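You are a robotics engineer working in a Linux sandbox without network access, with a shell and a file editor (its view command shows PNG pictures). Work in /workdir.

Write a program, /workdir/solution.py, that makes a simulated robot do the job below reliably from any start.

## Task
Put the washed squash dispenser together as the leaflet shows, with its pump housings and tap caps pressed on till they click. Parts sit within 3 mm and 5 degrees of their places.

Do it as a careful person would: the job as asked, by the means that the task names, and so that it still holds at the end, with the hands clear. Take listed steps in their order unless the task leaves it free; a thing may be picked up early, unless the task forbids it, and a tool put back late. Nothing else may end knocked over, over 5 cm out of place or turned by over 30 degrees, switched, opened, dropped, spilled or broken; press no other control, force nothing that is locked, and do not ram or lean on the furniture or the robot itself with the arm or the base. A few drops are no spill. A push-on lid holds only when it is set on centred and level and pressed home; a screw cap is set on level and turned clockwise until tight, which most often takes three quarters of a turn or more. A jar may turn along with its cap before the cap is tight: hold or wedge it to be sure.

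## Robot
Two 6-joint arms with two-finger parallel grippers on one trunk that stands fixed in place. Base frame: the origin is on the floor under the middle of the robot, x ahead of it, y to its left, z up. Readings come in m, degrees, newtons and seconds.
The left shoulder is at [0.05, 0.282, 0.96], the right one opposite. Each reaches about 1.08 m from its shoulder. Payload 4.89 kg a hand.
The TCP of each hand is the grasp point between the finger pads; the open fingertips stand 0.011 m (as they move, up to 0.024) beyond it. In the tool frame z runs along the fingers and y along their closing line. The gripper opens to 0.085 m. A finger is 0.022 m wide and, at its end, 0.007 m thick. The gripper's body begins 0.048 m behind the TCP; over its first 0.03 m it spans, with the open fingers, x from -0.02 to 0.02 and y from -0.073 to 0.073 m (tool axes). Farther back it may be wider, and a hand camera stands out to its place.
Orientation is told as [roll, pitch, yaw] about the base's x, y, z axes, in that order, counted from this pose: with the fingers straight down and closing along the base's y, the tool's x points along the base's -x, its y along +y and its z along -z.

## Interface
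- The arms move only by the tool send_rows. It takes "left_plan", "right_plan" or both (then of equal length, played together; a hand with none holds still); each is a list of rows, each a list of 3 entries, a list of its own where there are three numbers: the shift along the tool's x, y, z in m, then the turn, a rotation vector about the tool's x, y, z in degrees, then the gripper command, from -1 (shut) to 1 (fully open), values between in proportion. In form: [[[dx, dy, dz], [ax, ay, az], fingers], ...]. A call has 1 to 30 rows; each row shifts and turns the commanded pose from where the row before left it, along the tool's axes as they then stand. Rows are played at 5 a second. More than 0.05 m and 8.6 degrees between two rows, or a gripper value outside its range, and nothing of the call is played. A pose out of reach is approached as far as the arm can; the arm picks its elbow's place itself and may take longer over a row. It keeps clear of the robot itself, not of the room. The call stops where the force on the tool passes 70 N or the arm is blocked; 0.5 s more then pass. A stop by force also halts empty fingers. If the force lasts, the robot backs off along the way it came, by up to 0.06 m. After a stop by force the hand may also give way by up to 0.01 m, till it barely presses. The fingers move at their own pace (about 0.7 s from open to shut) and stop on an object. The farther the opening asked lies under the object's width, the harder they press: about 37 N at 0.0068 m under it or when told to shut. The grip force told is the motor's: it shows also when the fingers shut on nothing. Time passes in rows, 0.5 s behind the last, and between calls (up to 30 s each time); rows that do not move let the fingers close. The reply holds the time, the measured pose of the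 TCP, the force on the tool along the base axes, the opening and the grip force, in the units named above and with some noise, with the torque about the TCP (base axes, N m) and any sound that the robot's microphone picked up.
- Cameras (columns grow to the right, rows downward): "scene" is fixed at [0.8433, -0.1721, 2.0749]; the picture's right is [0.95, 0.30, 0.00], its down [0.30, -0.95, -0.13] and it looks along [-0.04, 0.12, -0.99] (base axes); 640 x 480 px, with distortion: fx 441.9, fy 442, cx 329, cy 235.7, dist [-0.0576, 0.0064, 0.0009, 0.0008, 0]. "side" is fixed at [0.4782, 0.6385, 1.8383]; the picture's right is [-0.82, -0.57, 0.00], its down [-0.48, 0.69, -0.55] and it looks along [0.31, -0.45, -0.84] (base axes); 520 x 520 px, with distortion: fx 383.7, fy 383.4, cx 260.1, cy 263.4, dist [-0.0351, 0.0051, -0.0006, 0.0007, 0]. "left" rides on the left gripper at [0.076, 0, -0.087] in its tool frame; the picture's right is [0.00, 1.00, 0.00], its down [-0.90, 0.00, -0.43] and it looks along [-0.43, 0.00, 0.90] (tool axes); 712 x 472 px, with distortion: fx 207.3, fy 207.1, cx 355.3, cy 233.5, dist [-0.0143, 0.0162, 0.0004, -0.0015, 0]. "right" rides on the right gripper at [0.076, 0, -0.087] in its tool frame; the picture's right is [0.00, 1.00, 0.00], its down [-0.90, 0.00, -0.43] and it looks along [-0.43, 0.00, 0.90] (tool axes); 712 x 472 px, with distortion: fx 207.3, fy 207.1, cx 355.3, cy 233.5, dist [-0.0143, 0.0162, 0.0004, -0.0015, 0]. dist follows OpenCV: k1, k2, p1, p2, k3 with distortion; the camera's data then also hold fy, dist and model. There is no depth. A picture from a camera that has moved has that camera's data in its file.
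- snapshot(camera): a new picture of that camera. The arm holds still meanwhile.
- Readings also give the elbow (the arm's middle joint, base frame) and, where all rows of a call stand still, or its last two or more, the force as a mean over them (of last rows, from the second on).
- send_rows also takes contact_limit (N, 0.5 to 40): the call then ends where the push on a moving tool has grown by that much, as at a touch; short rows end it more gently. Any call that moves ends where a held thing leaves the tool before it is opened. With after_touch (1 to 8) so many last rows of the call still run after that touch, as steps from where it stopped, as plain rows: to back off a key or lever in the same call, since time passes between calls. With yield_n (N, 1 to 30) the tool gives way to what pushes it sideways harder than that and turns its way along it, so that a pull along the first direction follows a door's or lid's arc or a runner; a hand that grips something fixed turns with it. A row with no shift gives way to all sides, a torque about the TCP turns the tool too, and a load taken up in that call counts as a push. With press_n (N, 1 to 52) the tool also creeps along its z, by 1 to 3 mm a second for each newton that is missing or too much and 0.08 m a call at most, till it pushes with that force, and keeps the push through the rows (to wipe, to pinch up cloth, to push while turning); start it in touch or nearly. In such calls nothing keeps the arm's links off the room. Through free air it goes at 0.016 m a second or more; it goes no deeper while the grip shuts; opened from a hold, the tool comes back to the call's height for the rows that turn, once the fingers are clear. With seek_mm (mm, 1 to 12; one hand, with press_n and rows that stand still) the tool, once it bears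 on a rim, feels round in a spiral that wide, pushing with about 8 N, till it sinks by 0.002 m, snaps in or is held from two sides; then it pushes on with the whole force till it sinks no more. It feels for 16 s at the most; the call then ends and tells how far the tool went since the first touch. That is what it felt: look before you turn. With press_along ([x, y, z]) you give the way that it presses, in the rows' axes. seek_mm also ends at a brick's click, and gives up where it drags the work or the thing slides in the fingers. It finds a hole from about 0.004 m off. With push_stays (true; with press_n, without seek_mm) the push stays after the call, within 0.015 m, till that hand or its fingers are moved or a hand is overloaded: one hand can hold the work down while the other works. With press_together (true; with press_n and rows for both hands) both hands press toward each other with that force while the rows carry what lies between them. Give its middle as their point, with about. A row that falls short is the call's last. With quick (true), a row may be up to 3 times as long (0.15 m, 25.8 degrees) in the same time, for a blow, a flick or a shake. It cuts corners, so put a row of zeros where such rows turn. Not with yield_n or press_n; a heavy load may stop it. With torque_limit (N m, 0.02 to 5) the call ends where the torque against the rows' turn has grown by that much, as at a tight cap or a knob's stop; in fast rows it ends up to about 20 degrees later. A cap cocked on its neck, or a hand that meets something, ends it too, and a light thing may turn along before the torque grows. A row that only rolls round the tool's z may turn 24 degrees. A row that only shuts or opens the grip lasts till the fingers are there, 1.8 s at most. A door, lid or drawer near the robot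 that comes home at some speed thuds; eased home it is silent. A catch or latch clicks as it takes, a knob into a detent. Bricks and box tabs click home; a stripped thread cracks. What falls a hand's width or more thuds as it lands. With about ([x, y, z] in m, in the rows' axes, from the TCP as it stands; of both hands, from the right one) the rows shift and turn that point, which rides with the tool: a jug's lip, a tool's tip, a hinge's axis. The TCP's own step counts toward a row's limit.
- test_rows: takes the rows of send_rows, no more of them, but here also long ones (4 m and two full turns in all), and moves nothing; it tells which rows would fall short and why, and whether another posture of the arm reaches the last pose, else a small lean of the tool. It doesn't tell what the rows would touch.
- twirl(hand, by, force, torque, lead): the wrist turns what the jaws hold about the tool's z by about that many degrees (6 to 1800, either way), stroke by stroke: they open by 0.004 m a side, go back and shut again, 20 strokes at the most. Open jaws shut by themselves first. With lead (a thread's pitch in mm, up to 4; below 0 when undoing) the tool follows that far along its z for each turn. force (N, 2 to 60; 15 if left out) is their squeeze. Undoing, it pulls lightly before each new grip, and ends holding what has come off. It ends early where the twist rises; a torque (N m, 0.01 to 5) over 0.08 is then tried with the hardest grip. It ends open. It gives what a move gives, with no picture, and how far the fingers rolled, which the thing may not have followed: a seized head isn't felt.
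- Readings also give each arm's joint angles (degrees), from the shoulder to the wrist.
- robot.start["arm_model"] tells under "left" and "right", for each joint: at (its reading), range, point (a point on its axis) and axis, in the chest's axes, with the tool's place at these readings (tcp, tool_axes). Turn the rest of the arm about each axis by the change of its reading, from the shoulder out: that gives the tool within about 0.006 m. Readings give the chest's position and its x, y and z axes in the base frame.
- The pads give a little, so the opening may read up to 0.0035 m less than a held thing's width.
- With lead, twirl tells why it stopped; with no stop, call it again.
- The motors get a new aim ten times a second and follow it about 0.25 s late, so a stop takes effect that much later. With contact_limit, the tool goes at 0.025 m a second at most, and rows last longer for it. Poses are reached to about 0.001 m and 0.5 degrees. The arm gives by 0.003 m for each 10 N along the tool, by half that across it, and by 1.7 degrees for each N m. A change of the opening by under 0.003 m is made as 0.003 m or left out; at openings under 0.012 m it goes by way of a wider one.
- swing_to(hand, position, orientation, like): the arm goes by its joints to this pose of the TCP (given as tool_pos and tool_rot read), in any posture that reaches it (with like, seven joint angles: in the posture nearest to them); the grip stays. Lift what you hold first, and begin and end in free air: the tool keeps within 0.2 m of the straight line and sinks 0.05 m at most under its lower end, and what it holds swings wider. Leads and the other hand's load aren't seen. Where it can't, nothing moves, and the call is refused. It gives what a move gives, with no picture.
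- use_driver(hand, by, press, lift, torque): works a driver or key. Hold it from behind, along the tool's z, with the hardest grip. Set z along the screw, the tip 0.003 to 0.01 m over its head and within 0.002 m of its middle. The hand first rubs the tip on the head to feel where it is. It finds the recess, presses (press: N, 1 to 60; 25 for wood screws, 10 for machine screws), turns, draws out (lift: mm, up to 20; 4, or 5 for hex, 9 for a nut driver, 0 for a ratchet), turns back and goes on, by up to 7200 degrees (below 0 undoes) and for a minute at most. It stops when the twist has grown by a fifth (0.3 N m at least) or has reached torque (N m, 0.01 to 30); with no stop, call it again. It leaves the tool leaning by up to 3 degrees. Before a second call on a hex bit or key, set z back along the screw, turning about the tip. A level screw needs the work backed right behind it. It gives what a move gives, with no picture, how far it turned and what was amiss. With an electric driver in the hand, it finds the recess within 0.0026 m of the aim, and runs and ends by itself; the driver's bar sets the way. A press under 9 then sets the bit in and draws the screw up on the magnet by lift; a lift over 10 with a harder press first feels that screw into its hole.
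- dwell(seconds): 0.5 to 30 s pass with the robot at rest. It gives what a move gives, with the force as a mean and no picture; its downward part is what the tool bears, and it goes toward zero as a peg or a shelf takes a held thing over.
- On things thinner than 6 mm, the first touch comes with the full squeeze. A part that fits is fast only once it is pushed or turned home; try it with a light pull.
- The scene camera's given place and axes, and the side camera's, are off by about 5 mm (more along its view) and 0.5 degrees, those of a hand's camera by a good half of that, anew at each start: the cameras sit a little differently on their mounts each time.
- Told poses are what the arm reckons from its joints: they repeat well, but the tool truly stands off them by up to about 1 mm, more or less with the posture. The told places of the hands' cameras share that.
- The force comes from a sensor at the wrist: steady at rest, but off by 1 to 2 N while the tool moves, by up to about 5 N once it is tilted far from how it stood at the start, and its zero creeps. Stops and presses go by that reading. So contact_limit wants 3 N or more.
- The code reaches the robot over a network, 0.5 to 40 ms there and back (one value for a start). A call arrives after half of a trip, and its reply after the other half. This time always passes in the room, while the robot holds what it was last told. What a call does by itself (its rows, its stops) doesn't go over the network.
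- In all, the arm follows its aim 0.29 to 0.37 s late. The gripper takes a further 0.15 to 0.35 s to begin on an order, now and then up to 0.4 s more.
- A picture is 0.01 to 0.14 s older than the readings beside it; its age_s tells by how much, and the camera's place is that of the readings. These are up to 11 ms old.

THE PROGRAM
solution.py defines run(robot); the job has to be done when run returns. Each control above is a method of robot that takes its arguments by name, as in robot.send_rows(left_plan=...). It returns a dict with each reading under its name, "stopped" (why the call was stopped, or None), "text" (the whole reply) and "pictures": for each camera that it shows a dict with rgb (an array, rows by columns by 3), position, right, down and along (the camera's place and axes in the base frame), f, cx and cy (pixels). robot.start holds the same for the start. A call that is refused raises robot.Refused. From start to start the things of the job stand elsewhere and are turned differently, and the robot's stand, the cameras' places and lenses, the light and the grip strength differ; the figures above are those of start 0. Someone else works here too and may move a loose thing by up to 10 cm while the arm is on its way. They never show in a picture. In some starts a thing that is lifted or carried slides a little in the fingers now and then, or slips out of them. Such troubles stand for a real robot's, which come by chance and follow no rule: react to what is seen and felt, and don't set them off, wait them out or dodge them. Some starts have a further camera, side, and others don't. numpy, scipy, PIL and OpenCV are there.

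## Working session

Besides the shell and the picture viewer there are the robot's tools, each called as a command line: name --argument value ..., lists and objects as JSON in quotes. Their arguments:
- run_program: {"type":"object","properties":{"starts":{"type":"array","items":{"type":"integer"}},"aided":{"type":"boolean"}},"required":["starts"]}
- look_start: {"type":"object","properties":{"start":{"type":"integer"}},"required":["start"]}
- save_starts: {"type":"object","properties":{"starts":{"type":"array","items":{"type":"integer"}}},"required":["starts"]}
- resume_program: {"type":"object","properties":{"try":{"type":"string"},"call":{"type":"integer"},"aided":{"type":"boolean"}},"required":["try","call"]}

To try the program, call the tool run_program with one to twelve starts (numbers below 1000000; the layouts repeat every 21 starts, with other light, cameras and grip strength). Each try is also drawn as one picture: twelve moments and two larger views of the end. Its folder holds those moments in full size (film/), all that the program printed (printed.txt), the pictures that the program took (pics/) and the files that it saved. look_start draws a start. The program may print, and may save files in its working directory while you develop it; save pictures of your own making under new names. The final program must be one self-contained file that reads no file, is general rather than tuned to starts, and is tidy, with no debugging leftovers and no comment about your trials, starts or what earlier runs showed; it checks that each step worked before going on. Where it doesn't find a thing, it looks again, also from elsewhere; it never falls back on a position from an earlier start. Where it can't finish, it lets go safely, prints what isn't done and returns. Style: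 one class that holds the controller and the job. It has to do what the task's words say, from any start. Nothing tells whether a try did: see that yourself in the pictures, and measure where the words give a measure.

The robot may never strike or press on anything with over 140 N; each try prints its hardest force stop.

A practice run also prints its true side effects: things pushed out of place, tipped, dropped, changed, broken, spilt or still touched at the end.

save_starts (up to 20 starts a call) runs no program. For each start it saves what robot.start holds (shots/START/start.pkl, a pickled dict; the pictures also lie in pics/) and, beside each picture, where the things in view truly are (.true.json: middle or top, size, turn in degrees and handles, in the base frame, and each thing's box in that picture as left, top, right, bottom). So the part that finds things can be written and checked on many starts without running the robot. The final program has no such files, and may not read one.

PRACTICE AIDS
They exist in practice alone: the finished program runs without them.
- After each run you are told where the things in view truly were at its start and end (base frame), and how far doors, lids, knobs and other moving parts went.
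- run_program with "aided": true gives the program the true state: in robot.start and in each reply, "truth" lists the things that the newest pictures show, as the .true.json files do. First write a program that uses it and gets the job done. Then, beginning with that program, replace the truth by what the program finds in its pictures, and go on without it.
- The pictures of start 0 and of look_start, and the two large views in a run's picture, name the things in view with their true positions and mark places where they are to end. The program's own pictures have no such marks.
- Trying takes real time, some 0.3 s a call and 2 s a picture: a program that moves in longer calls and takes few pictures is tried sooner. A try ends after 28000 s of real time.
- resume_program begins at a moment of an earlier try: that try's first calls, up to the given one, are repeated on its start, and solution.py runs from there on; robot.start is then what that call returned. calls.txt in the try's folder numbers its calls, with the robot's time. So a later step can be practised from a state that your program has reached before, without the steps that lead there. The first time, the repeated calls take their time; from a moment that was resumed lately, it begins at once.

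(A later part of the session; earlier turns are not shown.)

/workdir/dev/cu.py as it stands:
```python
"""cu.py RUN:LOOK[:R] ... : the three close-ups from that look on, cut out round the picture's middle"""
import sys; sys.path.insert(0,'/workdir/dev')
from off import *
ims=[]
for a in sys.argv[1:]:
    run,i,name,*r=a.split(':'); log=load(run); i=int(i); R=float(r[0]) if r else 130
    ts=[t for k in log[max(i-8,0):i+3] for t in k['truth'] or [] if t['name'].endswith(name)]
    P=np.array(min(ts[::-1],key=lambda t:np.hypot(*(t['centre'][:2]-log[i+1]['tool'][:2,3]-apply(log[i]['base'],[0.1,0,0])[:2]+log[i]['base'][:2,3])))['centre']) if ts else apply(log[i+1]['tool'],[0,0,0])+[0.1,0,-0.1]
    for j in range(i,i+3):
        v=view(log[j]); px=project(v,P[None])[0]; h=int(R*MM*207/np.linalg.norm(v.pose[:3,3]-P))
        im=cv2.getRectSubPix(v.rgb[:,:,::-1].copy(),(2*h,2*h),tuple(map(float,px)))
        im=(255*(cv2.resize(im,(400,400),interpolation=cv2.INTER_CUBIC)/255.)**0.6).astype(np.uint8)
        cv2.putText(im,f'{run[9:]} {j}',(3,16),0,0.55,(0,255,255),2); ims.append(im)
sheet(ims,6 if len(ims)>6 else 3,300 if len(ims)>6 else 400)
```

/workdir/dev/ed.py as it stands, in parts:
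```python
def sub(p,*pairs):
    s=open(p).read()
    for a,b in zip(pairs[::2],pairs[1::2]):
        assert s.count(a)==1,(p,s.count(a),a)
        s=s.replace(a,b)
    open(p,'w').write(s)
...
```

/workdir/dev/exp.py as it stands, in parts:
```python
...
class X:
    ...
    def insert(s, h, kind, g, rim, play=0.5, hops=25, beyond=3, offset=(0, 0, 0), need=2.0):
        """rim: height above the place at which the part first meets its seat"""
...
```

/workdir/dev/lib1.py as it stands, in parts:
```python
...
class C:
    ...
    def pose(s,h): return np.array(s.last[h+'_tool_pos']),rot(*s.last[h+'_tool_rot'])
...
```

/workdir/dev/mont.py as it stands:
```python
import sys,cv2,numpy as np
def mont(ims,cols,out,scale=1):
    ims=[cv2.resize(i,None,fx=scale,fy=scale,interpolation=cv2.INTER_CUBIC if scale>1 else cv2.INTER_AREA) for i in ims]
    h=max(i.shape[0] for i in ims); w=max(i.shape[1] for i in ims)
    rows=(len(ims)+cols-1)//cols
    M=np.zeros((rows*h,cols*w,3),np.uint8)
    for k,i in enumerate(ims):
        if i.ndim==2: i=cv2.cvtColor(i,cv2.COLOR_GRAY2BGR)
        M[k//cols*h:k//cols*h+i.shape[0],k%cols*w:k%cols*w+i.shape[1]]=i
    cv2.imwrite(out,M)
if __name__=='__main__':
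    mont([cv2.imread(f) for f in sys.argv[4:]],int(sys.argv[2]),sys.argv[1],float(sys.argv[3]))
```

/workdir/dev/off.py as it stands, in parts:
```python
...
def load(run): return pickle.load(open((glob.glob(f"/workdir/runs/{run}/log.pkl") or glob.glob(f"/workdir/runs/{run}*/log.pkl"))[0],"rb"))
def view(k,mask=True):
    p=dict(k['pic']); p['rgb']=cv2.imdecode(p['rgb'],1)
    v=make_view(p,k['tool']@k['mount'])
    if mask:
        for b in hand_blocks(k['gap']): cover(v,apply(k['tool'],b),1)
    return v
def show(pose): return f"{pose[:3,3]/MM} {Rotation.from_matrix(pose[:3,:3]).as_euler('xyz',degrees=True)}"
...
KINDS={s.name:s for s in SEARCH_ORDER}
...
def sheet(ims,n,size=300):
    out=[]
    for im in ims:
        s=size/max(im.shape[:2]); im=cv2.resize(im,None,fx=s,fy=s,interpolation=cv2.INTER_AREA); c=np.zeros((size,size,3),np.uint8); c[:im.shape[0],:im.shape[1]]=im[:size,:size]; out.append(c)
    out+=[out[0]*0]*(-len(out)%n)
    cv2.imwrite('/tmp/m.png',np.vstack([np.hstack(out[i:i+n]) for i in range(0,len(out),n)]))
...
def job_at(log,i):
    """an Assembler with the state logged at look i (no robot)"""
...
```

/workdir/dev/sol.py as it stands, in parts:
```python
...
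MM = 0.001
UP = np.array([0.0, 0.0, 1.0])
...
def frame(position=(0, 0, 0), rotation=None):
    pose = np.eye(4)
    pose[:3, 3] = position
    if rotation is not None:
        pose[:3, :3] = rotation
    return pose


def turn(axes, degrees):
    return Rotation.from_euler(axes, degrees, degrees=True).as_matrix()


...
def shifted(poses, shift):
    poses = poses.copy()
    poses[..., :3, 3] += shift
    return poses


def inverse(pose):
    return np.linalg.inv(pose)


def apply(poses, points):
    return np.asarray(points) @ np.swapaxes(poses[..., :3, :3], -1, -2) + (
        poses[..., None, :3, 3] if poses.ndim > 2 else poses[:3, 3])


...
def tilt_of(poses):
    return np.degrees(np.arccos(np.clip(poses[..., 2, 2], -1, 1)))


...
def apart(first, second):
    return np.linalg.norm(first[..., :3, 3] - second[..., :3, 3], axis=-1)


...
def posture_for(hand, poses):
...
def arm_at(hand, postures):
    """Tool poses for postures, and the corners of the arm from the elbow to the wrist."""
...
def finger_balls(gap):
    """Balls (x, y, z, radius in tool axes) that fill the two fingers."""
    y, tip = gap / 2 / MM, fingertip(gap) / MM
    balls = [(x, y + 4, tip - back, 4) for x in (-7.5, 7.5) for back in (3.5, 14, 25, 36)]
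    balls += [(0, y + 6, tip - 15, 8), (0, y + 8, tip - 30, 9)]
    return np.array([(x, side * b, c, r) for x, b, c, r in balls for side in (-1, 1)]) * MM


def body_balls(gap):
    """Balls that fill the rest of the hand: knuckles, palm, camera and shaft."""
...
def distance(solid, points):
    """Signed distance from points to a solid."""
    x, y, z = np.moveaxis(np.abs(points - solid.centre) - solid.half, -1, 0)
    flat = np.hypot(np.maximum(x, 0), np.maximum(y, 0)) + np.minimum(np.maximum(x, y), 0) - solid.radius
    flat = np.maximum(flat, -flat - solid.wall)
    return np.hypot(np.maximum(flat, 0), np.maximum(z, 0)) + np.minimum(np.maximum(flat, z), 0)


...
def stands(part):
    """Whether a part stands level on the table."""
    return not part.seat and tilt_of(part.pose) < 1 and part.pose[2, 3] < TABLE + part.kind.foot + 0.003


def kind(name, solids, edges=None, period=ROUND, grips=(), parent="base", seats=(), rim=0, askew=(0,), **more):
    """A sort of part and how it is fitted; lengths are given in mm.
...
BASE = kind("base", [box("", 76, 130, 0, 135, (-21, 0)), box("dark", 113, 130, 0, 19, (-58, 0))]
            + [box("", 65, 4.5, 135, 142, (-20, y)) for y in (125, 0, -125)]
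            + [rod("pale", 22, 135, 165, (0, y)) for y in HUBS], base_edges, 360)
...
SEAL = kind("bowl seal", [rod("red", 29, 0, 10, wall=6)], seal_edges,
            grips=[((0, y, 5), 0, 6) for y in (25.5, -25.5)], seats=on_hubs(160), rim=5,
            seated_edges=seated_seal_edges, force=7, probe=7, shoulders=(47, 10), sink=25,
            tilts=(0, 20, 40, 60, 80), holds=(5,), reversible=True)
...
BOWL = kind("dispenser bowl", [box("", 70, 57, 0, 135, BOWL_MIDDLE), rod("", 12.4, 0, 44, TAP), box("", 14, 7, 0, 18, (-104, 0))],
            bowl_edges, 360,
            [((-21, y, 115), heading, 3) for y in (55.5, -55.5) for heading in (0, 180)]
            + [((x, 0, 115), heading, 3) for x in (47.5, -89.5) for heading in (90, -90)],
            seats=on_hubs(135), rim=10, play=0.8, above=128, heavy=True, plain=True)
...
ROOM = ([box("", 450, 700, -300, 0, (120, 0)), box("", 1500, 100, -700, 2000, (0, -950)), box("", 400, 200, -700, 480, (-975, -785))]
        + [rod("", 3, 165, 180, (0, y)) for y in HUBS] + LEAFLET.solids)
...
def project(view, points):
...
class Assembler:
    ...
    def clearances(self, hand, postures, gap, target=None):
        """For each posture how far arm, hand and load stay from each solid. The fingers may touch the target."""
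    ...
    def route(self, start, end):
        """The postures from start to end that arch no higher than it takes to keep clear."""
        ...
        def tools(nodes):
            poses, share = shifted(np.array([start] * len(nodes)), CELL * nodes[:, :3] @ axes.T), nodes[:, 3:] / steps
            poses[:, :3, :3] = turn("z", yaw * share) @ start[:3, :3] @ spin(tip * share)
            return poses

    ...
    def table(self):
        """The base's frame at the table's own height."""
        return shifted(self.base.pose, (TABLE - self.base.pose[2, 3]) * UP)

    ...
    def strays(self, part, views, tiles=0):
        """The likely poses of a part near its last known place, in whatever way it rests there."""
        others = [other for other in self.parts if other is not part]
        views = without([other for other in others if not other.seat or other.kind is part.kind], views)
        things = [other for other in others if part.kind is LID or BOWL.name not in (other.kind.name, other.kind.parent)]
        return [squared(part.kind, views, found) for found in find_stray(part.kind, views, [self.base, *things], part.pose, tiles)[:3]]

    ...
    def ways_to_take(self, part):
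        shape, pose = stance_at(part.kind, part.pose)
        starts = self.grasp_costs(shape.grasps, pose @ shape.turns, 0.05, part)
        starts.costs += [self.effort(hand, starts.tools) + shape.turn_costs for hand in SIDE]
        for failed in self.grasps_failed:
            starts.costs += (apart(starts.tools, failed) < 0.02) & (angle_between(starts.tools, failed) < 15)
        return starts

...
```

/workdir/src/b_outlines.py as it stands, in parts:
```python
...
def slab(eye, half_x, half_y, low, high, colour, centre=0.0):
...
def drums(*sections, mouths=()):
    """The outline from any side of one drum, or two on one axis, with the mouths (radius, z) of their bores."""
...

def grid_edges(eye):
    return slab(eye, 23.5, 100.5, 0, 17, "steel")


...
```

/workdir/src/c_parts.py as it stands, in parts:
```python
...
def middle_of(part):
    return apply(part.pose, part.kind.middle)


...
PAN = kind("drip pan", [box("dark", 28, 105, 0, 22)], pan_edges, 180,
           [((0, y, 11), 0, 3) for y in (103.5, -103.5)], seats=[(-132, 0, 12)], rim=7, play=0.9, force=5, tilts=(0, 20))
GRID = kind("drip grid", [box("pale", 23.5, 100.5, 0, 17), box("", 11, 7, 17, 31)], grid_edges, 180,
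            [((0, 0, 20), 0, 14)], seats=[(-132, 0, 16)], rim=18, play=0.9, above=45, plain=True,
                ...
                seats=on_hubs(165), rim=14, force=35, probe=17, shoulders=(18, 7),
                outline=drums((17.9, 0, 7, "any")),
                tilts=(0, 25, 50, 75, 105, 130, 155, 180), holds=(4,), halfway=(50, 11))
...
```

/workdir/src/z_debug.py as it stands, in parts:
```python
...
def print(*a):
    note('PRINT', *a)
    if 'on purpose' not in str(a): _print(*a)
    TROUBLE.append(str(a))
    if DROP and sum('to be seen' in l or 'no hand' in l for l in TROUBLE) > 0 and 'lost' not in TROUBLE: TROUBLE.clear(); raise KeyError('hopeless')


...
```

```bash
cd /workdir && sed -n '/DROP bowl seal/,/arm was stopped/p' runs/030_start55/notes.txt | grep -v -E "find |look [0-9]+ $" | cut -c1-200
```

```text
   DROP bowl seal 13 of 23 [-154.3 187.1 118.3] [ 0.1 0.5 20.1] look 22
   TEXT #81 ['heard: thud']
PRINT trying again: dropped bowl seal on purpose
   TILTED 22 ['bowl seal [776. 161. 773.] tilt 143 yaw 149.0']
   strays bowl seal 1 28s 0.52 [-123.8  111.    30.9] t37 | 0.00 [-280.6  293.1   29. ] t90 | 0.00 [-147.5  193.3  124.3] t7
   examine bowl seal [-154.7 187.2 118.3] [ 0.1 0.5 20.2] look 30
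   strays bowl seal 0 3s 0.06 [-124.1  139.6   40.2] t75
   examined False [-154.7 187.2 118.3] [ 0.1 0.5 20.2] tilt 1 truth-est [ 29.7 -76.5 -90.3] tilt 143
   examine bowl seal [-124.4 108.1 26.8] [ 18.6 32. 110.2] look 33
   strays bowl seal 0 5s 0.79 [-124.2  110.5   31.4] t38
   examined True [-124.9 107.5 27.4] [-3.1 37.4 72.1] tilt 38 truth-est [-0.7  0.2  1.6] tilt 143
== #114 t=266 bowl seal left cost 15.6 lean 40 w6 from [750.5 168.1 791.2] roll -93 to [725.7 395.9 766.5] roll -79 SETDOWN 2.2s
   examine bowl seal [-124.9 107.5 27.4] [-3.1 37.4 72.1] look 36
   strays bowl seal 0 2s 0.79 [-124.1  110.5   31.1] t37
   examined True [-124.7 107.5 27.1] [-3.4 37.1 72.1] tilt 37 truth-est [-0.8  0.2  1.9] tilt 143
== #120 t=276 bowl seal left cost 15.6 lean 40 w6 from [750.5 167.8 790.9] roll -93 to [725.7 396.  766.5] roll -79 SETDOWN 0.7s
   route 16 rows 0.2s
   grip 8.6 44.3N
PRINT trying again: the fingers missed the bowl seal
   TILTED 39 ['bowl seal [775. 156. 774.] tilt 140 yaw 160.0']
   strays bowl seal 1 30s 0.59 [-124.8  105.8   32.8] t39 | 0.08 [ -0.7  63.3 163.1] t7 | 0.06 [-165.9  -11.2   59.2] t78
   examine bowl seal [-124.7 107.8 27.2] [-3.4 37.1 72.1] look 47
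   strays bowl seal 0 3s 0.79 [-125.3  106.4   31.6] t40
   examined True [-126.1 103.4 27.8] [-12.4 38. 54.3] tilt 40 truth-est [-0.6 -0.4  2.4] tilt 140
== #151 t=373 bowl seal left cost 4.9 lean 40 w3 from [799.9 321.8 879.8] roll 106 to [635.  485.5 880.7] roll 135 SETDOWN 3.6s
   fit look_before 0.83/171 d [ 1.1 -0.9 0.3] [-0. 0. 0.]
== #153 t=382 bowl seal left cost 4.7 lean 40 w3 from [799.2 323.  880.1] roll 106 to [635.  485.5 880.7] roll 135 SETDOWN 8.9s
   route 12 rows 1.5s
   grip 2.9 39.9N
   look 51 truth-est [ 1. -2. -2.] tilt 1 yaw 0
   fit fitted 0.64/111 d [ 0.4 -1.1 -0.8] [-0.6 -0.2 -0.3]
   fit fitted 0.70/120 d [-0.3 -0.4 -0.1] [ 0.1 0.2 -0.3]
   fit fitted 0.66/114 d [-0.2 8. 0.6] [ 4.1 0.2 -0.6]
   fit fitted 0.73/125 d [-0.4 -9.4 -0.1] [-4.2 0.2 -0.1]
   fit fitted 0.73/126 d [-0.9 0.1 1. ] [ 0.6 0.5 -0.2]
   fit fitted 0.60/104 d [-1. 7.9 1. ] [ 4.5 0.6 -0.7]
   fit fitted 0.73/125 d [-1. -9.5 1.2] [-4.1 0.5 -0.2]
   fit fitted 0.56/98 d [-1.7 -2. 1.5] [-0.1 0.9 -0.9]
   fit fitted 0.25/44 d [-0.8 -0.5 0.5] [ 0.6 0.4 -0.2]
   fit fitted 0.51/87 d [-1.9 -7.6 1.1] [-2.5 1. -0. ]
   fit fitted 0.55/96 d [-2.6 -1.3 1.7] [ 0.7 1.3 -0.9]
   fit fitted 0.21/38 d [-0.7 -2.7 0.5] [ 0. 0.4 -0.2]
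   fit fitted 0.10/16 d [-0.5 -0.8 0.3] [-0.1 0.3 0.1]
   fit fitted 0.24/42 d [-0.8 -1.8 0.4] [-0.5 0.4 0.1]
   fit fitted 0.22/38 d [-0.7 6.5 0.4] [1.9 0.4 0.2]
   fit fitted 0.09/14 d [-0.4 -2.4 0.2] [-0.6 0.2 0.3]
   lower #161 touch  F [0.  0.  0.6]
   examine dispenser bowl [-220. 420. 0.] [ 0. 0. 150.] look 52
   strays dispenser bowl 0 6s 0.79 [-200.2  409.5   67.5] t0
   examined True [-218.4 420. -0. ] [ -0. -0. 150.] tilt 0 truth-est [ 21.3 -13.5   0.5] tilt 0
== #170 t=414 bowl seal left cost 14.8 lean 40 w6 from [753.8 172.7 791.4] roll -66 to [796.2 268.2 766.3] roll -61 SETDOWN 1.6s
   examine bowl seal [-126.1 103.4 27.8] [-12.4 38. 54.3] look 55
   strays bowl seal 0 2s 0.79 [-125.3  106.5   31.5] t40
   examined True [-126.2 103.5 27.7] [11.3 38.3 92.1] tilt 40 truth-est [-0.6 -0.5  2.5] tilt 140
== #176 t=424 bowl seal left cost 14.8 lean 40 w6 from [753.7 172.7 791.3] roll -66 to [796.2 268.2 766.3] roll -61 SETDOWN 0.7s
PRINT trying again: something is in the way to the bowl seal
   TILTED 58 ['bowl seal [777. 159. 774.] tilt 141 yaw 158.0']
   strays bowl seal 1 17s 0.57 [-124.7  106.    32.7] t39 | 0.15 [ -0.7  62.3 164.4] t5 | 0.09 [-112.8   -1.6   53.8] t66
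   examine bowl seal [-128. 99.8 27.7] [11.3 38.3 93.3] look 66
   strays bowl seal 0 2s 0.84 [-124.8  105.8   32.1] t40
   examined True [-125.7 102.8 28.2] [ 20.4 34.7 106.9] tilt 40 truth-est [-1.  -0.5  1.9] tilt 141
== #207 t=521 bowl seal left cost 16.0 lean 40 w6 from [756.6 176.2 791.9] roll -64 to [730.4 272.8 766.3] roll -60 SETDOWN 0.7s
   examine bowl seal [-125.7 102.8 28.2] [ 20.4 34.7 106.9] look 69
   strays bowl seal 0 2s 0.87 [-124.8  106.    31.7] t40
   examined True [-125.7 102.9 27.9] [ 17.8 35.9 102.4] tilt 40 truth-est [-1.  -0.6  2.3] tilt 141
== #213 t=529 bowl seal left cost 16.1 lean 40 w6 from [756.6 176.4 791.5] roll -64 to [730.4 272.8 766.3] roll -60 SETDOWN 2.7s
   TEXT #215 ['stopped in row 14 (left hand): the force on the tool passed its limit at 78 N (the readings are from after the stop); the commanded pose is now the measured one']
PRINT trying again: the arm was stopped: stopped in row 14 (left hand): the force on the tool passed its limit at 78 N (the readings are from after the stop); the commanded pose is now the measured on
```

```bash
cd /workdir && cat > /tmp/t3.py <<'E'
import sys; sys.path.insert(0,'/workdir/dev')
from off import *
log=load('030_start55')
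j=job_at(log,71); j.handled=None
seals=[p for p in j.parts if p.kind is SEAL and not stands(p) and not p.seat]; print([show(inverse(j.table())@p.pose) for p in seals])
j.grasps_failed=[]
st=j.ways_to_take(seals[0])
T=st.tools.reshape(-1,4,4); d=np.linalg.norm(T[:,:3,3]-[.7566,.1764,.7915],axis=1)+np.abs(posture_for('left',T)[:,5]+64)/1000+np.abs(180-tilt_of(T)-40)/1000
tool=T[d.argmin()]; print(d.min(),show(inverse(j.table())@tool))
j.hand='left'; j.fingers=0.022
print('hand',log[71]['hand'],show(inverse(j.table())@j.tool()))
path=j.route(posture_for('left',j.tool()),posture_for('left',shifted(tool,0.04*UP)))
names=['trunk','rest']+['room%d'%i for i in range(len(ROOM))]+['base%d'%i for i in range(len(BASE.solids))]+[p.kind.name+str(i) for p in j.parts for i,_ in enumerate(p.kind.solids)]
c=j.clearances('left',path,0.085)
for r,(p,cc) in enumerate(zip(path,c)): print(r+1,(inverse(j.table())@arm_at('left',p)[0])[:3,3]/MM,p[3:],[(names[i],round(cc[i]/MM)) for i in np.argsort(cc)[:2]])
print([ (p.kind.name,(inverse(j.table())@p.pose)[:3,3]/MM) for p in j.parts if p.kind is BOWL])
print([(t['name'],np.round(t['centre'],3),t['tilt']) for t in log[71]['truth'] if 'bowl' in t['name']])
print([(t['name'],np.round(t['centre'],3),t['tilt']) for k in log[72:80] for t in k['truth'] if 'dispenser' in t['name']])
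E
python3 /tmp/t3.py; cat runs/030_start55/printed.txt | cut -c1-200 | head
```

```text
['[-125.7  102.8   28.2] [ 20.4  34.7 106.9]']
0.0004913762661168672 [-146.6  122.2   51.9] [ 180.   -40.  -106.3]
hand right [-485.6  239.1  280.1] [ 180.    -0.  -178.8]
1 [-485.6  239.1  280.1] [0.  0.  2.2] [('trunk', 148), ('dispenser bowl0', 243)]
2 [-455.8  227.1  258.3] [-1.5 -3.4 -3.8] [('trunk', 177), ('dispenser bowl0', 218)]
3 [-426.   215.2  237.5] [-3.  -6.7 -9.8] [('trunk', 197), ('dispenser bowl0', 198)]
4 [-396.1  203.5  217.7] [ -4.5 -10.1 -15.8] [('dispenser bowl0', 182), ('trunk', 199)]
5 [-366.1  192.   198.8] [ -5.9 -13.5 -21.9] [('dispenser bowl0', 165), ('room0', 185)]
6 [-335.9  180.8  181. ] [ -7.4 -16.8 -27.9] [('dispenser bowl0', 154), ('room0', 161)]
7 [-305.3  169.9  164. ] [ -8.9 -20.2 -33.9] [('dispenser bowl0', 134), ('tap cap1', 137)]
8 [-274.5  159.4  148. ] [-10.4 -23.6 -40. ] [('dispenser bowl0', 113), ('tap cap1', 115)]
9 [-243.2  149.3  132.8] [-11.9 -26.9 -46. ] [('base0', 82), ('base2', 90)]
10 [-211.5  139.7  118.4] [-13.4 -30.3 -52. ] [('base0', 42), ('base2', 51)]
11 [-179.3  130.7  104.8] [-14.8 -33.7 -58. ] [('base0', 3), ('base2', 15)]
12 [-146.6  122.2   91.9] [-16.3 -37.  -64.1] [('base0', -17), ('base2', -2)]
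13 [-146.6  122.2   91.9] [-16.3 -37.  -64.1] [('base0', -17), ('base2', -2)]
[('dispenser bowl', array([-226.2,  413.4,   -0.8])), ('dispenser bowl', array([  25.1, -256.1,   -1.1]))]
[('bowl seal', array([0.8, 0.2, 0.8]), 141), ('dispenser bowl', array([0.7, 0.4, 0.8]), 0), ('bowl lid', array([0.9, 0.5, 0.8]), 0), ('bowl seal', array([0.8, 0.6, 0.7]), 0), ('dispenser bowl', array([ 0.9, -0.2,  0.8]), 0), ('bowl lid', array([ 1. , -0.4,  0.8]), 0)]
[('dispenser bowl', array([0.7, 0.4, 0.8]), 0), ('dispenser bowl', array([ 0.9, -0.2,  0.8]), 0), ('dispenser bowl', array([0.7, 0.4, 0.8]), 0), ('dispenser bowl', array([ 0.9, -0.2,  0.8]), 0), ('dispenser bowl', array([0.7, 0.4, 0.8]), 0), ('dispenser bowl', array([ 0.9, -0.2,  0.8]), 0), ('dispenser bowl', array([0.7, 0.4, 0.8]), 0), ('dispenser bowl', array([ 0.9, -0.2,  0.8]), 0), ('dispenser bowl', array([0.7, 0.4, 0.8]), 0), ('dispenser bowl', array([ 0.9, -0.2,  0.8]), 0), ('dispenser bowl', array([0.7, 0.4, 0.8]), 0), ('dispenser bowl', array([ 0.9, -0.2,  0.8]), 0), ('dispenser bowl', array([0.7, 0.4, 0.8]), 0), ('dispenser bowl', array([ 0.9, -0.2,  0.8]), 0), ('dispenser bowl', array([0.7, 0.4, 0.8]), 0), ('dispenser bowl', array([ 0.9, -0.2,  0.8]), 0)]
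trying again: the fingers missed the bowl seal
trying again: something is in the way to the bowl seal
trying again: the arm was stopped: stopped in row 14 (left hand): the force on the tool passed its limit at 78 N (the readings are from after the stop); the commanded pose is now the measured one
trying again: the bowl lid is not between the fingers
trying again: something is in the way to the bowl lid
trying again: the bowl lid is not between the fingers
trying again: something is in the way to the bowl lid
trying again: the bowl lid is not between the fingers
trying again: the bowl lid is not between the fingers
trying again: the bowl lid is not between the fingers
```

```bash
cd /workdir && sed -i 's/path,0.085)/path,0.022)/' /tmp/t3.py && cat >> /tmp/t3.py <<'E'
for dz in (0,0.02,0.04):
    t=shifted(tool,dz*UP); b=np.vstack([finger_balls(0.022),body_balls(0.022)]); P=apply(inverse(j.table())@t,b[:,:3]); d=distance(BASE.solids[0],P)-b[:,3]
    print(dz,[(b[i]/MM,P[i]/MM,round(d[i]/MM)) for i in np.argsort(d)[:2]])
E
python3 /tmp/t3.py | sed -n '13,16p;20,23p' | cut -c1-250; sed -n 211,219p runs/030_start55/calls.txt; ls runs/030_start55 runs/030_start55/pics | head -20
```

```text
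10 [-211.5  139.7  118.4] [-13.4 -30.3 -52. ] [('tap cap1', 62), ('tap cap0', 66)]
11 [-179.3  130.7  104.8] [-14.8 -33.7 -58. ] [('base0', 33), ('bowl seal0', 37)]
12 [-146.6  122.2   91.9] [-16.3 -37.  -64.1] [('base0', 2), ('base2', 9)]
13 [-146.6  122.2   91.9] [-16.3 -37.  -64.1] [('base0', 2), ('base2', 9)]
0 [(array([ -8. , -35. , -26.8,   9. ]), array([-106.5,  134.8,   67.3]), 2), (array([  8. , -35. , -26.8,   9. ]), array([-109.9,  123. ,   77.5]), 4)]
0.02 [(array([ -8. , -35. , -26.8,   9. ]), array([-106.5,  134.8,   87.3]), 2), (array([  8. , -35. , -26.8,   9. ]), array([-109.9,  123. ,   97.5]), 4)]
0.04 [(array([ -8. , -35. , -26.8,   9. ]), array([-106.5,  134.8,  107.3]), 2), (array([  8. , -35. , -26.8,   9. ]), array([-109.9,  123. ,  117.5]), 4)]
211 527.4 s snapshot
212 529.3 s send_rows
213 529.3 s snapshot
214 540.2 s send_rows
215 544.3 s send_rows
216 545.4 s send_rows
217 547.1 s send_rows
218 549.4 s send_rows
219 554.5 s send_rows
runs/030_start55:
calls.txt
film
film.png
log.pkl
notes.txt
pics
printed.txt
solution.py

runs/030_start55/pics:
000_left.json
000_left.png
000_right.json
000_right.png
000_scene.json
000_scene.png
000_side.json
000_side.png
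004_scene.json
```

```bash
cd /workdir && sed -n '/DROP bowl lid/,$p' runs/030_start55/notes.txt | grep -E "TILTED|examined|strays|== #" | head -8 | cut -c1-250; sed -n '/DROP drip grid/,$p' runs/030_start43/notes.txt | grep -E "TILTED|examine|strays" | head -6 | cut -c1-200;  sed -n '/DROP drip grid/,$p' runs/030_start56/notes.txt | grep -E "TILTED|examine|strays" | head -6 | cut -c1-200; python3 dev/cu.py 030_start55:232:lid:110 030_start43:39:grid:130 030_start56:35:grid:130
```

```text
   strays bowl lid 0 1s 0.92 [  13.4 -307.2   25.2] t0
   examined True [ 13.4 -307.2 10.7] [ 0.1 -0.1 133.9] tilt 0 None
== #1066 t=2083 bowl lid right cost 5.0 lean 40 w60 from [ 903.1 -260.   787.4] roll 139 to [ 877.8 -301.1  776.7] roll 151 SETDOWN 2.6s
   strays bowl lid 0 1s 0.92 [  13.5 -307.1   25.5] t0
   examined True [ 13.5 -307.1 11. ] [ -0.1 0.2 -46.2] tilt 0 None
== #1072 t=2092 bowl lid right cost 5.0 lean 40 w60 from [ 903.2 -259.9  787.7] roll 139 to [ 877.8 -301.1  776.7] roll 151 SETDOWN 2.5s
   strays bowl lid 0 1s 0.93 [  33.  -319.7   25.3] t0
   examined True [ 32.9 -319.8 10.8] [ -0.2 0. -47.4] tilt 0 None
   TILTED 28 ['drip grid [745. 278. 756.] tilt 180 yaw 98.0']
   examine pump housing [-193.2 190.7 -0.5] [0. 0. 0.] look 36
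   strays pump housing 0 4s 0.71 [-193.1  191.4   20.1] t0
   examined True [-193.1 191.4 -0.4] [ -0. -0. -164.4] tilt 0 None
   examine drip grid [-151.7 277.5 0.3] [0. 0. 8.] look 39
   strays drip grid 0 4s 0.48 [-155.1  276.4   31.1] t2 | 0.01 [-118.   246.1   15.5] t0
   TILTED 27 ['drip grid [ 582. -347.  758.] tilt 137 yaw -140.0']
   examine drip grid [-247.5 15.1 -0. ] [ -0. -0. 175.2] look 34
   strays drip grid 0 4s 0.55 [-247.2   16.9   18.9] t6 | 0.04 [-192.8  -41.7   54.2] t21 | 0.02 [-298.8   63.2   52.9] t23
   examined True [-245.4 16.7 3.5] [ 0.5 6.5 175.3] tilt 6 truth-est [ 2.3 -2.2 -0.9] tilt 137
   examine drip grid [-245.4 16.7 3.5] [ 0.5 6.5 175.3] look 37
   strays drip grid 0 4s 0.61 [-246.9   16.4   18.2] t6 | 0.02 [-309.2  -22.2   40.4] t26 | 0.02 [-296.8   66.1   55.3] t24
```

View /tmp/m.png

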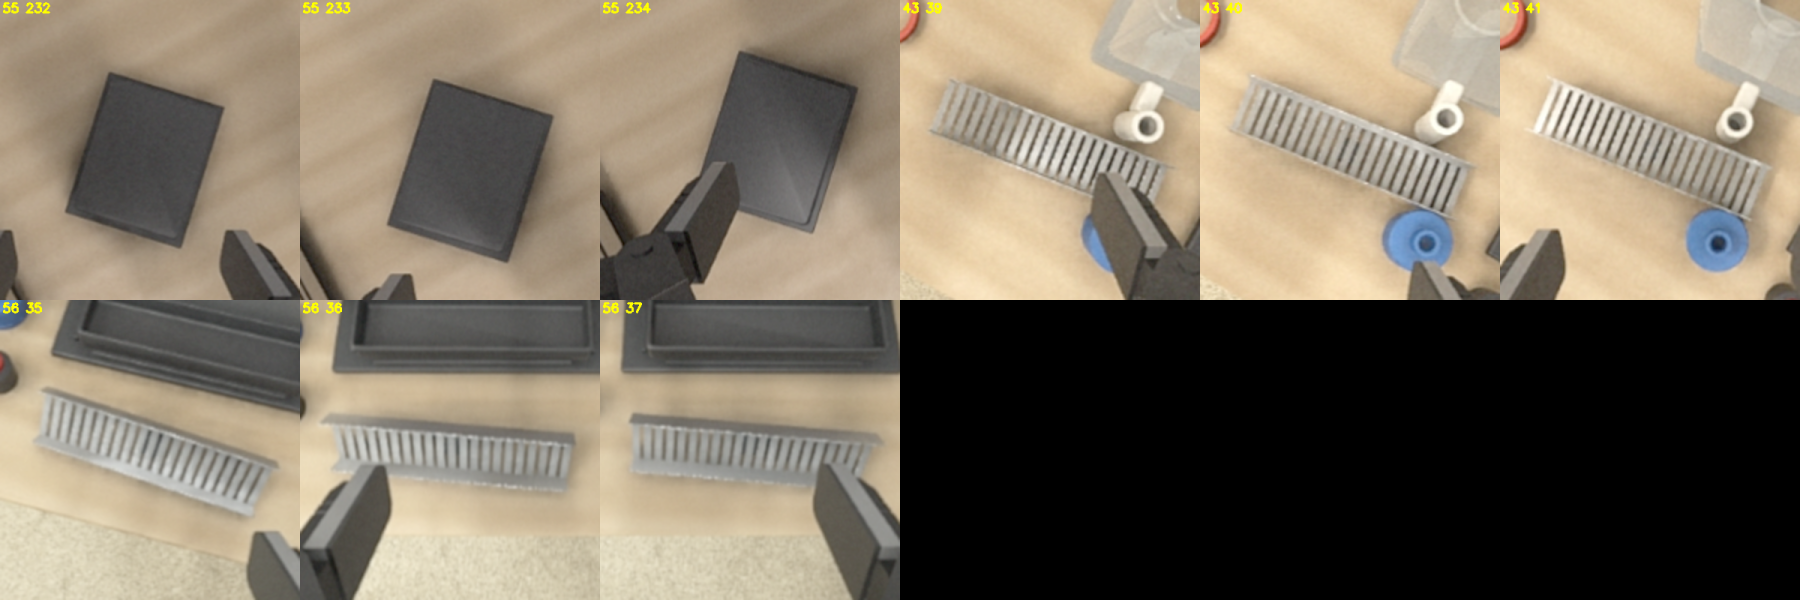

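```bash
cd /workdir && sed -n '/DROP spray tube/,/HOPELESS/p' runs/030_start53/notes.txt | grep -v -E "look [0-9]+ $" | cut -c1-220; echo;  sed -n '/DROP impeller 12/,/HOPELESS/p' runs/030_start42/notes.txt | grep -v -E "look [0-9]+ $|find [^i]" | cut -c1-220; python3 - <<'E'
import sys; sys.path.insert(0,'/workdir/dev')
from off import *
log=load('030_start53')
for k in log[119:133]:
    for t in k['truth']:
        if 'tube' in t['name']: print(k['call'],apply(inverse(k['base']),t['centre'])/MM,t['tilt'],end=' | ')
E
```

```text
   DROP spray tube 14 of 22 [ -65.7 -199.8 122.8] [ -0.3 -0.1 -70.1] look 119
   TEXT #594 ['heard: thud']
PRINT trying again: dropped spray tube on purpose
   find dispenser bowl 0.91@916,230,-1 0.70@1039,-245,-2
   find bowl lid 0.96@988,437,75 0.75@982,-451,129
   find spray tube 0.74@642,-357,0 0.24@839,-193,0
   find rack 0.78@641,-333,0
   find tap cap 0.90@630,-431,0 0.83@727,166,0
   find tap piston 0.51@738,-459,0 0.42@773,-343,0
   find spray tube 0.24@839,-193,0
   strays spray tube 1 12s 0.11 [-136.2  -72.5   47.8] t68 | 0.07 [  19.5 -185.9   11.4] t83 | 0.06 [-103.6 -224.6    6. ] t90
   examine spray tube [ -66.7 -199.8 122.8] [ -0.3 -0.1 -70.4] look 127
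   strays spray tube 0 2s 0.22 [ -45.5 -168.6    6. ] t90 | 0.04 [-108.4 -156.3    6. ] t90 | 0.01 [-102.2 -200.4    6. ] t90
   examined False [ -66.7 -199.8 122.8] [ -0.3 -0.1 -70.4] tilt 0 truth-est [   6.4    6.4 -122.8] tilt 0
   examine spray tube [-114.1 -92.2 35.9] [ 4.1 68. 142.8] look 130
   strays spray tube 0 2s 0.56 [-114.4  -68.    31.4] t95 | 0.12 [-145.3  -69.1   40.7] t79
   examined True [-115.2 -99.8 34.4] [-179.3 84.6 -90.7] tilt 95 truth-est [  54.3 -125.3    0.6] tilt 0
PRINT trying again: no hand gets the spray tube to its place
HOPELESS spray tube look 133

   DROP impeller 12 of 17 [ 1.1 -53.7 210.3] [ 0.2 -0.4 50. ] look 146
PRINT trying again: dropped impeller on purpose
   TILTED 146 ['bowl seal [950. -64. 880.] tilt 180 yaw -64.0', 'impeller [960. -22. 886.] tilt 19 yaw -148.0']
   find impeller 0.06@1028,-124,0
   find impeller 0.06@1028,-124,0
   strays impeller 1 22s 0.22 [ -5.4  59.4 174.6] t30 | 0.18 [-112.5  -51.7  139.5] t117 | 0.14 [-109.5   47.   140.6] t117
   examine impeller [ 0.7 -54. 210.3] [ 0.2 -0.4 49.8] look 154
   strays impeller 0 2s 0.19 [-10.9 -70.5 179.4] t62 | 0.11 [ 21.8 -19.2 159.3] t101
   examined False [ 0.7 -54. 210.3] [ 0.2 -0.4 49.8] tilt 0 truth-est [ -1.4 -10.4 -45.3] tilt 0
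   examine impeller [ -4.5 62.3 169.5] [ -0.3 30.1 -107.9] look 157
   strays impeller 0 3s 0.26 [ -7.9  64.5 176.5] t49
   examined False [ -4.5 62.3 169.5] [ -0.3 30.1 -107.9] tilt 30 truth-est [ 15.6 -82.8 -28.6] tilt 19
   examine impeller [-107.1 -51.9 142.3] [-178.1 62.7 0.5] look 160
   strays impeller 0 3s 0.32 [-138.5  -65.3   47.6] t106 | 0.14 [-128.6  -12.3   48.3] t38
   examined True [-138.6 -71. 49.3] [-179.1 73.8 -90. ] tilt 106 truth-est [147.6  43.1  98.4] tilt 19
PRINT trying again: no hand gets the impeller to its place
HOPELESS impeller look 171
599 [ -59.3 -193.2   32.4] 0 | 599 [-258.7 -357.    37.4] 0 | 601 [ -59.3 -193.2   32.4] 0 | 601 [-258.7 -357.    37.4] 0 | 603 [ -59.3 -193.2   32.4] 0 | 603 [-258.7 -357.    37.4] 0 | 605 [ -59.3 -193.2   32.4] 0 | 605 [-258.7 -357.    37.4] 0 | 608 [ -59.3 -193.2   32.4] 0 | 608 [-258.7 -357.    37.4] 0 | 610 [ -59.3 -193.2   32.4] 0 | 610 [-258.7 -357.    37.4] 0 | 613 [ -59.3 -193.2   32.4] 0 | 613 [-258.7 -357.    37.4] 0 | 615 [ -59.3 -193.2   32.4] 0 | 615 [-258.7 -357.    37.4] 0 | 617 [ -60.3 -193.3   32.3] 0 | 617 [-260.5 -356.1   37.3] 0 | 619 [ -60.3 -193.3   32.3] 0 | 619 [-260.5 -356.1   37.3] 0 | 621 [ -60.3 -193.3   32.3] 0 | 621 [-260.5 -356.1   37.3] 0 | 623 [ -60.3 -193.3   32.3] 0 | 623 [-260.5 -356.1   37.3] 0 | 625 [ -60.3 -193.3   32.3] 0 | 625 [-260.5 -356.1   37.3] 0 | 627 [ -60.3 -193.3   32.3] 0 | 627 [-260.5 -356.1   37.3] 0 | 
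```

```bash
cd /workdir && cat > /tmp/t4.py <<'E'
import sys; sys.path.insert(0,'/workdir/dev')
from off import *
ims=[]
for run,i,name in (('030_start42',154,'impeller'),('030_start42',157,'impeller'),('027_start35',67,'impeller'),('027_start36',170,'impeller')):
    log=load(run)
    ts=[t for k in log[i:i+12] for t in k['truth'] or [] if t['name']==name]
    t=max(ts,key=lambda t:(t['tilt']>5)+(abs(t['centre'][2]-0.88)<0.015)); P=np.array(t['centre']); print(run,apply(inverse(log[i]['base']),P)/MM,t['tilt'])
    js=range(i,i+3) if run<'03' and 0 or run>'03' else sorted(range(i,i+8),key=lambda j:np.linalg.norm(log[j]['tool'][:3,3]-P))[:3]
    for j in js:
        v=view(log[j]); px=project(v,P[None])[0]; h=int(60*MM*207/np.linalg.norm(v.pose[:3,3]-P))
        im=cv2.getRectSubPix(v.rgb[:,:,::-1].copy(),(2*h,2*h),tuple(map(float,px)))
        im=(255*(cv2.resize(im,(400,400),interpolation=cv2.INTER_CUBIC)/255.)**0.6).astype(np.uint8)
        cv2.putText(im,f'{run[9:]} {j}',(3,16),0,0.55,(0,255,255),2); ims.append(im)
sheet(ims,6,280)
E
python3 /tmp/t4.py
```

```text
030_start42 [  9.5 -23.5 147.2] 19
030_start42 [  9.5 -23.5 147.2] 19
027_start35 [-37.5 -81.6 145.6] 21
027_start36 [ -85.6 -143.4   17.7] 61
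```

View /tmp/m.png

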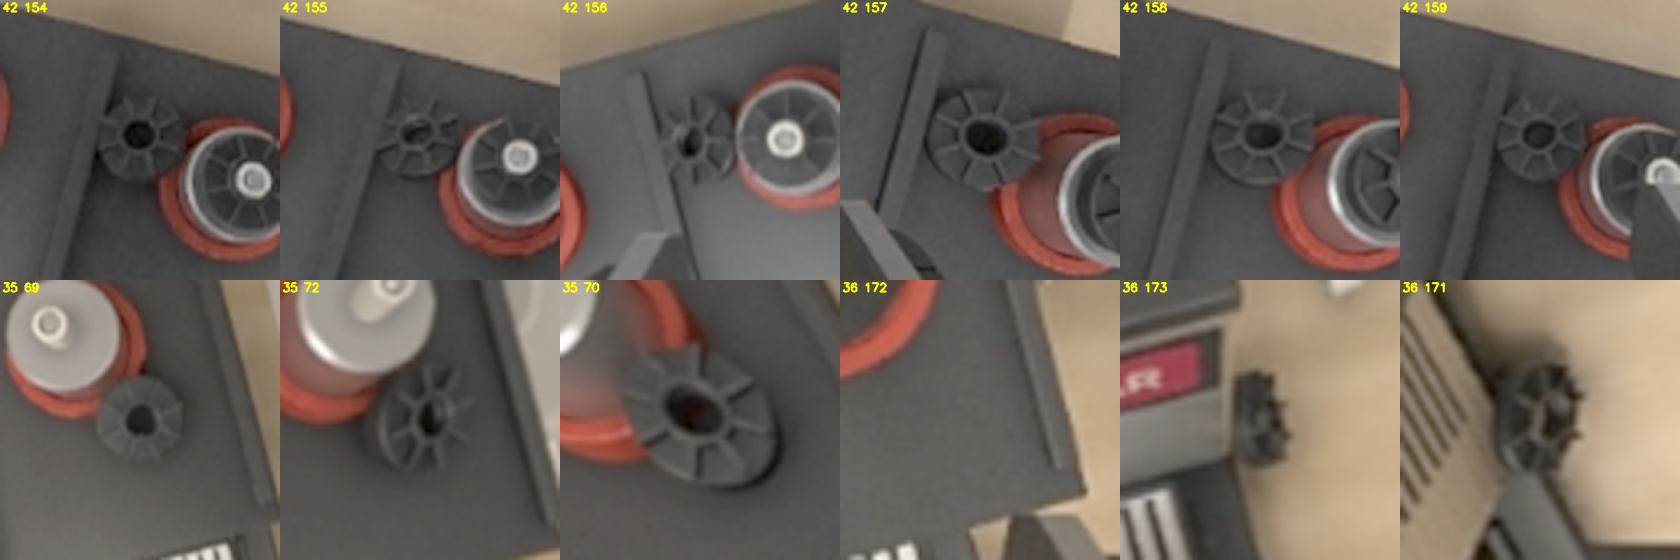

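```bash
cd /workdir && cat > dev/ex.py <<'E'
"""ex.py PATTERN [kind]: replays the logged close-ups through the stray finder"""
import sys,re; sys.path.insert(0,'/workdir/dev')
from off import *
from multiprocessing import Pool
def cases(pattern,name):
    for d in sorted(glob.glob(f'/workdir/runs/{pattern}/notes.txt')):
        seen=set()
        for m in re.finditer(r'   examine ([a-z ]+) \[([^\]]+)\] \[([^\]]+)\] look (\d+)',open(d).read()):
            pos=np.array(m[2].split(),float); key=(m[1],*np.round(pos/30))
            if m[1].endswith(name) and key not in seen:
                seen.add(key); yield d.split('/')[-2],m[1],pos,np.array(m[3].split(),float),int(m[4])
def one(case):
    run,name,pos,rot,i=case; log=load(run)
    ks=[k for k in log[i:i+3] if 'examine' in k['tag'] or 'close' in k['tag']]
    if len(ks)<2: return None
    j=job_at(log,i); j.load=None; sort=KINDS[name]; pose=j.table()@frame(pos*MM,turn('xyz',rot))
    j.parts=[p for p in j.parts if not (p.kind is sort and not p.seat and apart(p.pose,pose)<0.002)]
    part=Record(kind=sort,pose=pose,seat=None); t0=time.time()
    found=j.strays(part,[view(k) for k in ks])
    ts=[t for k in log[max(0,i-8):i+3] for t in k['truth'] or [] if t['name']==name][::-1]
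    ts=[t for t in ts if not any(p.kind is sort and np.linalg.norm(middle_of(p)-t['centre'])<0.008 for p in j.parts)]
    def tell(f):
        mid=apply(f.pose,sort.middle)
        if not ts: return f'{f.score:.2f} t{tilt_of(f.pose):.0f} ?'
        t=min(ts,key=lambda t:np.linalg.norm(t['centre']-mid)); e=np.linalg.norm(t['centre']-mid)/MM
        return f"{f.score:.2f} t{tilt_of(f.pose):.0f}/{t['tilt']} e{e:.0f}"
    off=min([np.hypot(*(t['centre']-apply(pose,sort.middle))[:2]) for t in ts],default=np.nan)/MM
    return f"{run[9:]}:{i} {name.split()[-1][:4]} off{off:.0f} "+' | '.join(tell(f) for f in found[:2])
if __name__=='__main__':
    with Pool(2) as p:
        for r in p.imap(one,[c for name in sys.argv[2:] or [''] for c in cases(sys.argv[1],name)]):
            if r: print(r,flush=True)
E
python3 - <<'E'
import sys; sys.path.insert(0,'/workdir/dev')
from ed import *
sub('/workdir/src/b_outlines.py','''def grid_edges(eye):''','''def pan_hollow_edges(eye):
    floor = [edge for edge in slab(eye, 25, 102, 2, 2, "light") if (edge[0][0] - eye) @ edge[2][0] > 0.15 * eye[2]]
    return slab(eye, 24.6, 101.7, 22, 22, "dark") + floor


def grid_edges(eye):''')
sub('/workdir/src/c_parts.py','force=5, tilts=(0, 20))','force=5,\n           outline=pan_hollow_edges, tilts=(0, 10, 20))',
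'outline=drums((17.9, 0, 7, "any")),','outline=drums((17.9, 0, 7, "any"), mouths=[(6.3, 0), (6.3, 12)]),')
E
./build.sh; OMP_NUM_THREADS=1 python3 dev/ex.py '0[23][089]*' pan impeller
```

```text
43:17 pan off1 0.76 t0/0 e1 | 0.02 t11/0 e69
45:18 pan off12 0.25 t2/0 e9
48:18 pan off24 0.53 t2/0 e0
48:21 pan off37 0.14 t2/0 e16
48:24 pan off148 0.06 t13/0 e174 | 0.05 t15/0 e221
48:27 pan off56 0.69 t1/0 e1 | 0.04 t0/0 e54
48:41 pan off10 0.67 t1/0 e1
48:44 pan off339 0.04 t13/0 e312 | 0.02 t13/0 e257
48:47 pan off93 0.09 t17/0 e40 | 0.03 t0/0 e128
48:64 pan off548 0.09 t17/0 e587 | 0.06 t14/0 e533
50:18 pan off15 0.18 t32/22 e46 | 0.11 t15/22 e60
54:18 pan off5 0.32 t28/20 e5 | 0.02 t10/20 e70
56:16 pan off1 0.79 t0/0 e2 | 0.03 t4/0 e82
59:18 pan off23 0.37 t10/10 e16
25:8 impe off2 0.40 t180/180 e1
25:20 impe off129 0.70 t0/180 e104
25:23 impe off105 0.61 t180/180 e105
25:27 impe off17 0.70 t180/180 e1
25:30 impe off1 0.64 t180/180 e1
25:37 impe off1 0.60 t180/180 e1
25:48 impe off25 0.64 t180/180 e1
25:51 impe off1 0.64 t180/180 e1
25:62 impe off20 0.71 t0/0 e1
42:109 impe off2 0.63 t0/0 e2
42:130 impe off2 0.62 t0/0 e1
42:154 impe off32 0.17 t15/19 e3 | 0.04 t70/19 e59
42:157 impe off84 0.26 t166/19 e89
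42:160 impe off125 0.31 t74/19 e183 | 0.12 t53/19 e165
57:131 impe off21 0.30 t160/4 e7
57:142 impe off2 0.29 t160/4 e6
57:146 impe off1 0.57 t175/3 e5
57:153 impe off408 0.77 t180/4 e473
57:156 impe off497 0.74 t180/3 e497
57:160 impe off31 0.55 t44/43 e1
57:163 impe off1 0.69 t42/43 e1
58:66 impe off34 0.45 t11/180 e2 | 0.16 t48/180 e58
58:69 impe off1 0.48 t179/180 e2
58:80 impe off2 0.50 t176/180 e2
58:84 impe off22 0.78 t0/0 e1
```

```bash
cd /workdir && python3 dev/cu.py 030_start57:131:impeller:45 030_start57:146:impeller:45 030_start58:66:impeller:45 030_start58:69:impeller:45; grep -E "examine|== #.*impel|PRINT" runs/030_start58/notes.txt | sed -n '1,22p' | cut -c1-170
```

```text
PRINT trying again: the drip grid isn't where it was
   examine drip grid [-229.3 218.3 0.4] [ 0. -0. 174.4] look 23
   examined True [-230.3 218.6 0.2] [ 0. -0. 174.3] tilt 0 truth-est [ 0.1 -0.9 -0.7] tilt 0
== #260 t=477 impeller right cost 2.3 lean 40 w36 from [ 736.4 -369.9  767.3] roll 83 to [ 900.1 -121.7  932. ] roll 91  0.1s
== #262 t=481 impeller right cost 2.3 lean 40 w36 from [ 740.4 -369.8  767.4] roll 52 to [ 900.1 -121.7  932. ] roll 91  0.2s
PRINT trying again: dropped impeller on purpose
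   examine impeller [ 15.1 -80.6 200.2] [-0.4 0.1 89.9] look 66
   examined False [ 15.1 -80.6 200.2] [-0.4 0.1 89.9] tilt 0 truth-est [ 29.7 -17.2 -65.2] tilt 180
   examine impeller [ 44.8 -97.3 140.1] [10.3 8.2 52.4] look 69
   examined True [ 45.1 -97.6 139.5] [ -9.6 13.3 -70.8] tilt 16 truth-est [-1.8  0.8 -4.3] tilt 180
== #320 t=617 impeller right cost 18.8 lean 32 w36 from [ 942.3 -143.   902.8] roll -114 to [ 669.9 -114.1  760.7] roll -133 SETDOWN 6.7s
   examine impeller [ 45.1 -97.6 139.5] [ -9.6 13.3 -70.8] look 80
   examined True [ 46.7 -97.1 146.3] [-175.7 -13.6 179.5] tilt 166 truth-est [-0.6 -0.2  0.5] tilt 180
== #327 t=647 impeller right cost 25.0 lean 49 w36 from [ 947.  -159.9  899.9] roll 105 to [657.7 229.9 767.4] roll 17 SETDOWN 3.0s
   examine impeller [-224.6 280. 24.8] [ 0. 50. 0.] look 84
   examined True [-240.9 281. -0.1] [ -0. -0. -165.4] tilt 0 truth-est [-0.7  0.2  0.1] tilt 0
== #346 t=703 impeller left cost 2.2 lean 40 w36 from [652.7 236.1 767.7] roll -145 to [894.8  19.4 931.8] roll -148  0.3s
== #348 t=708 impeller left cost 2.1 lean 40 w36 from [653.5 236.3 767.7] roll -138 to [896.   20.3 931.8] roll -137  0.2s
== #451 t=853 impeller right cost 2.8 lean 40 w36 from [ 755.8 -470.5  767.7] roll -101 to [ 894.7 -106.8  932.9] roll -114  0.1s
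== #454 t=863 impeller right cost 2.2 lean 40 w36 from [ 756.1 -471.7  767.6] roll -99 to [ 894.7 -106.8  932.9] roll -114  0.1s
PRINT trying again: dropped pump housing on purpose
   examine pump housing [ -41.1 -273.4 -0.1] [0. 0. 0.] look 109
```

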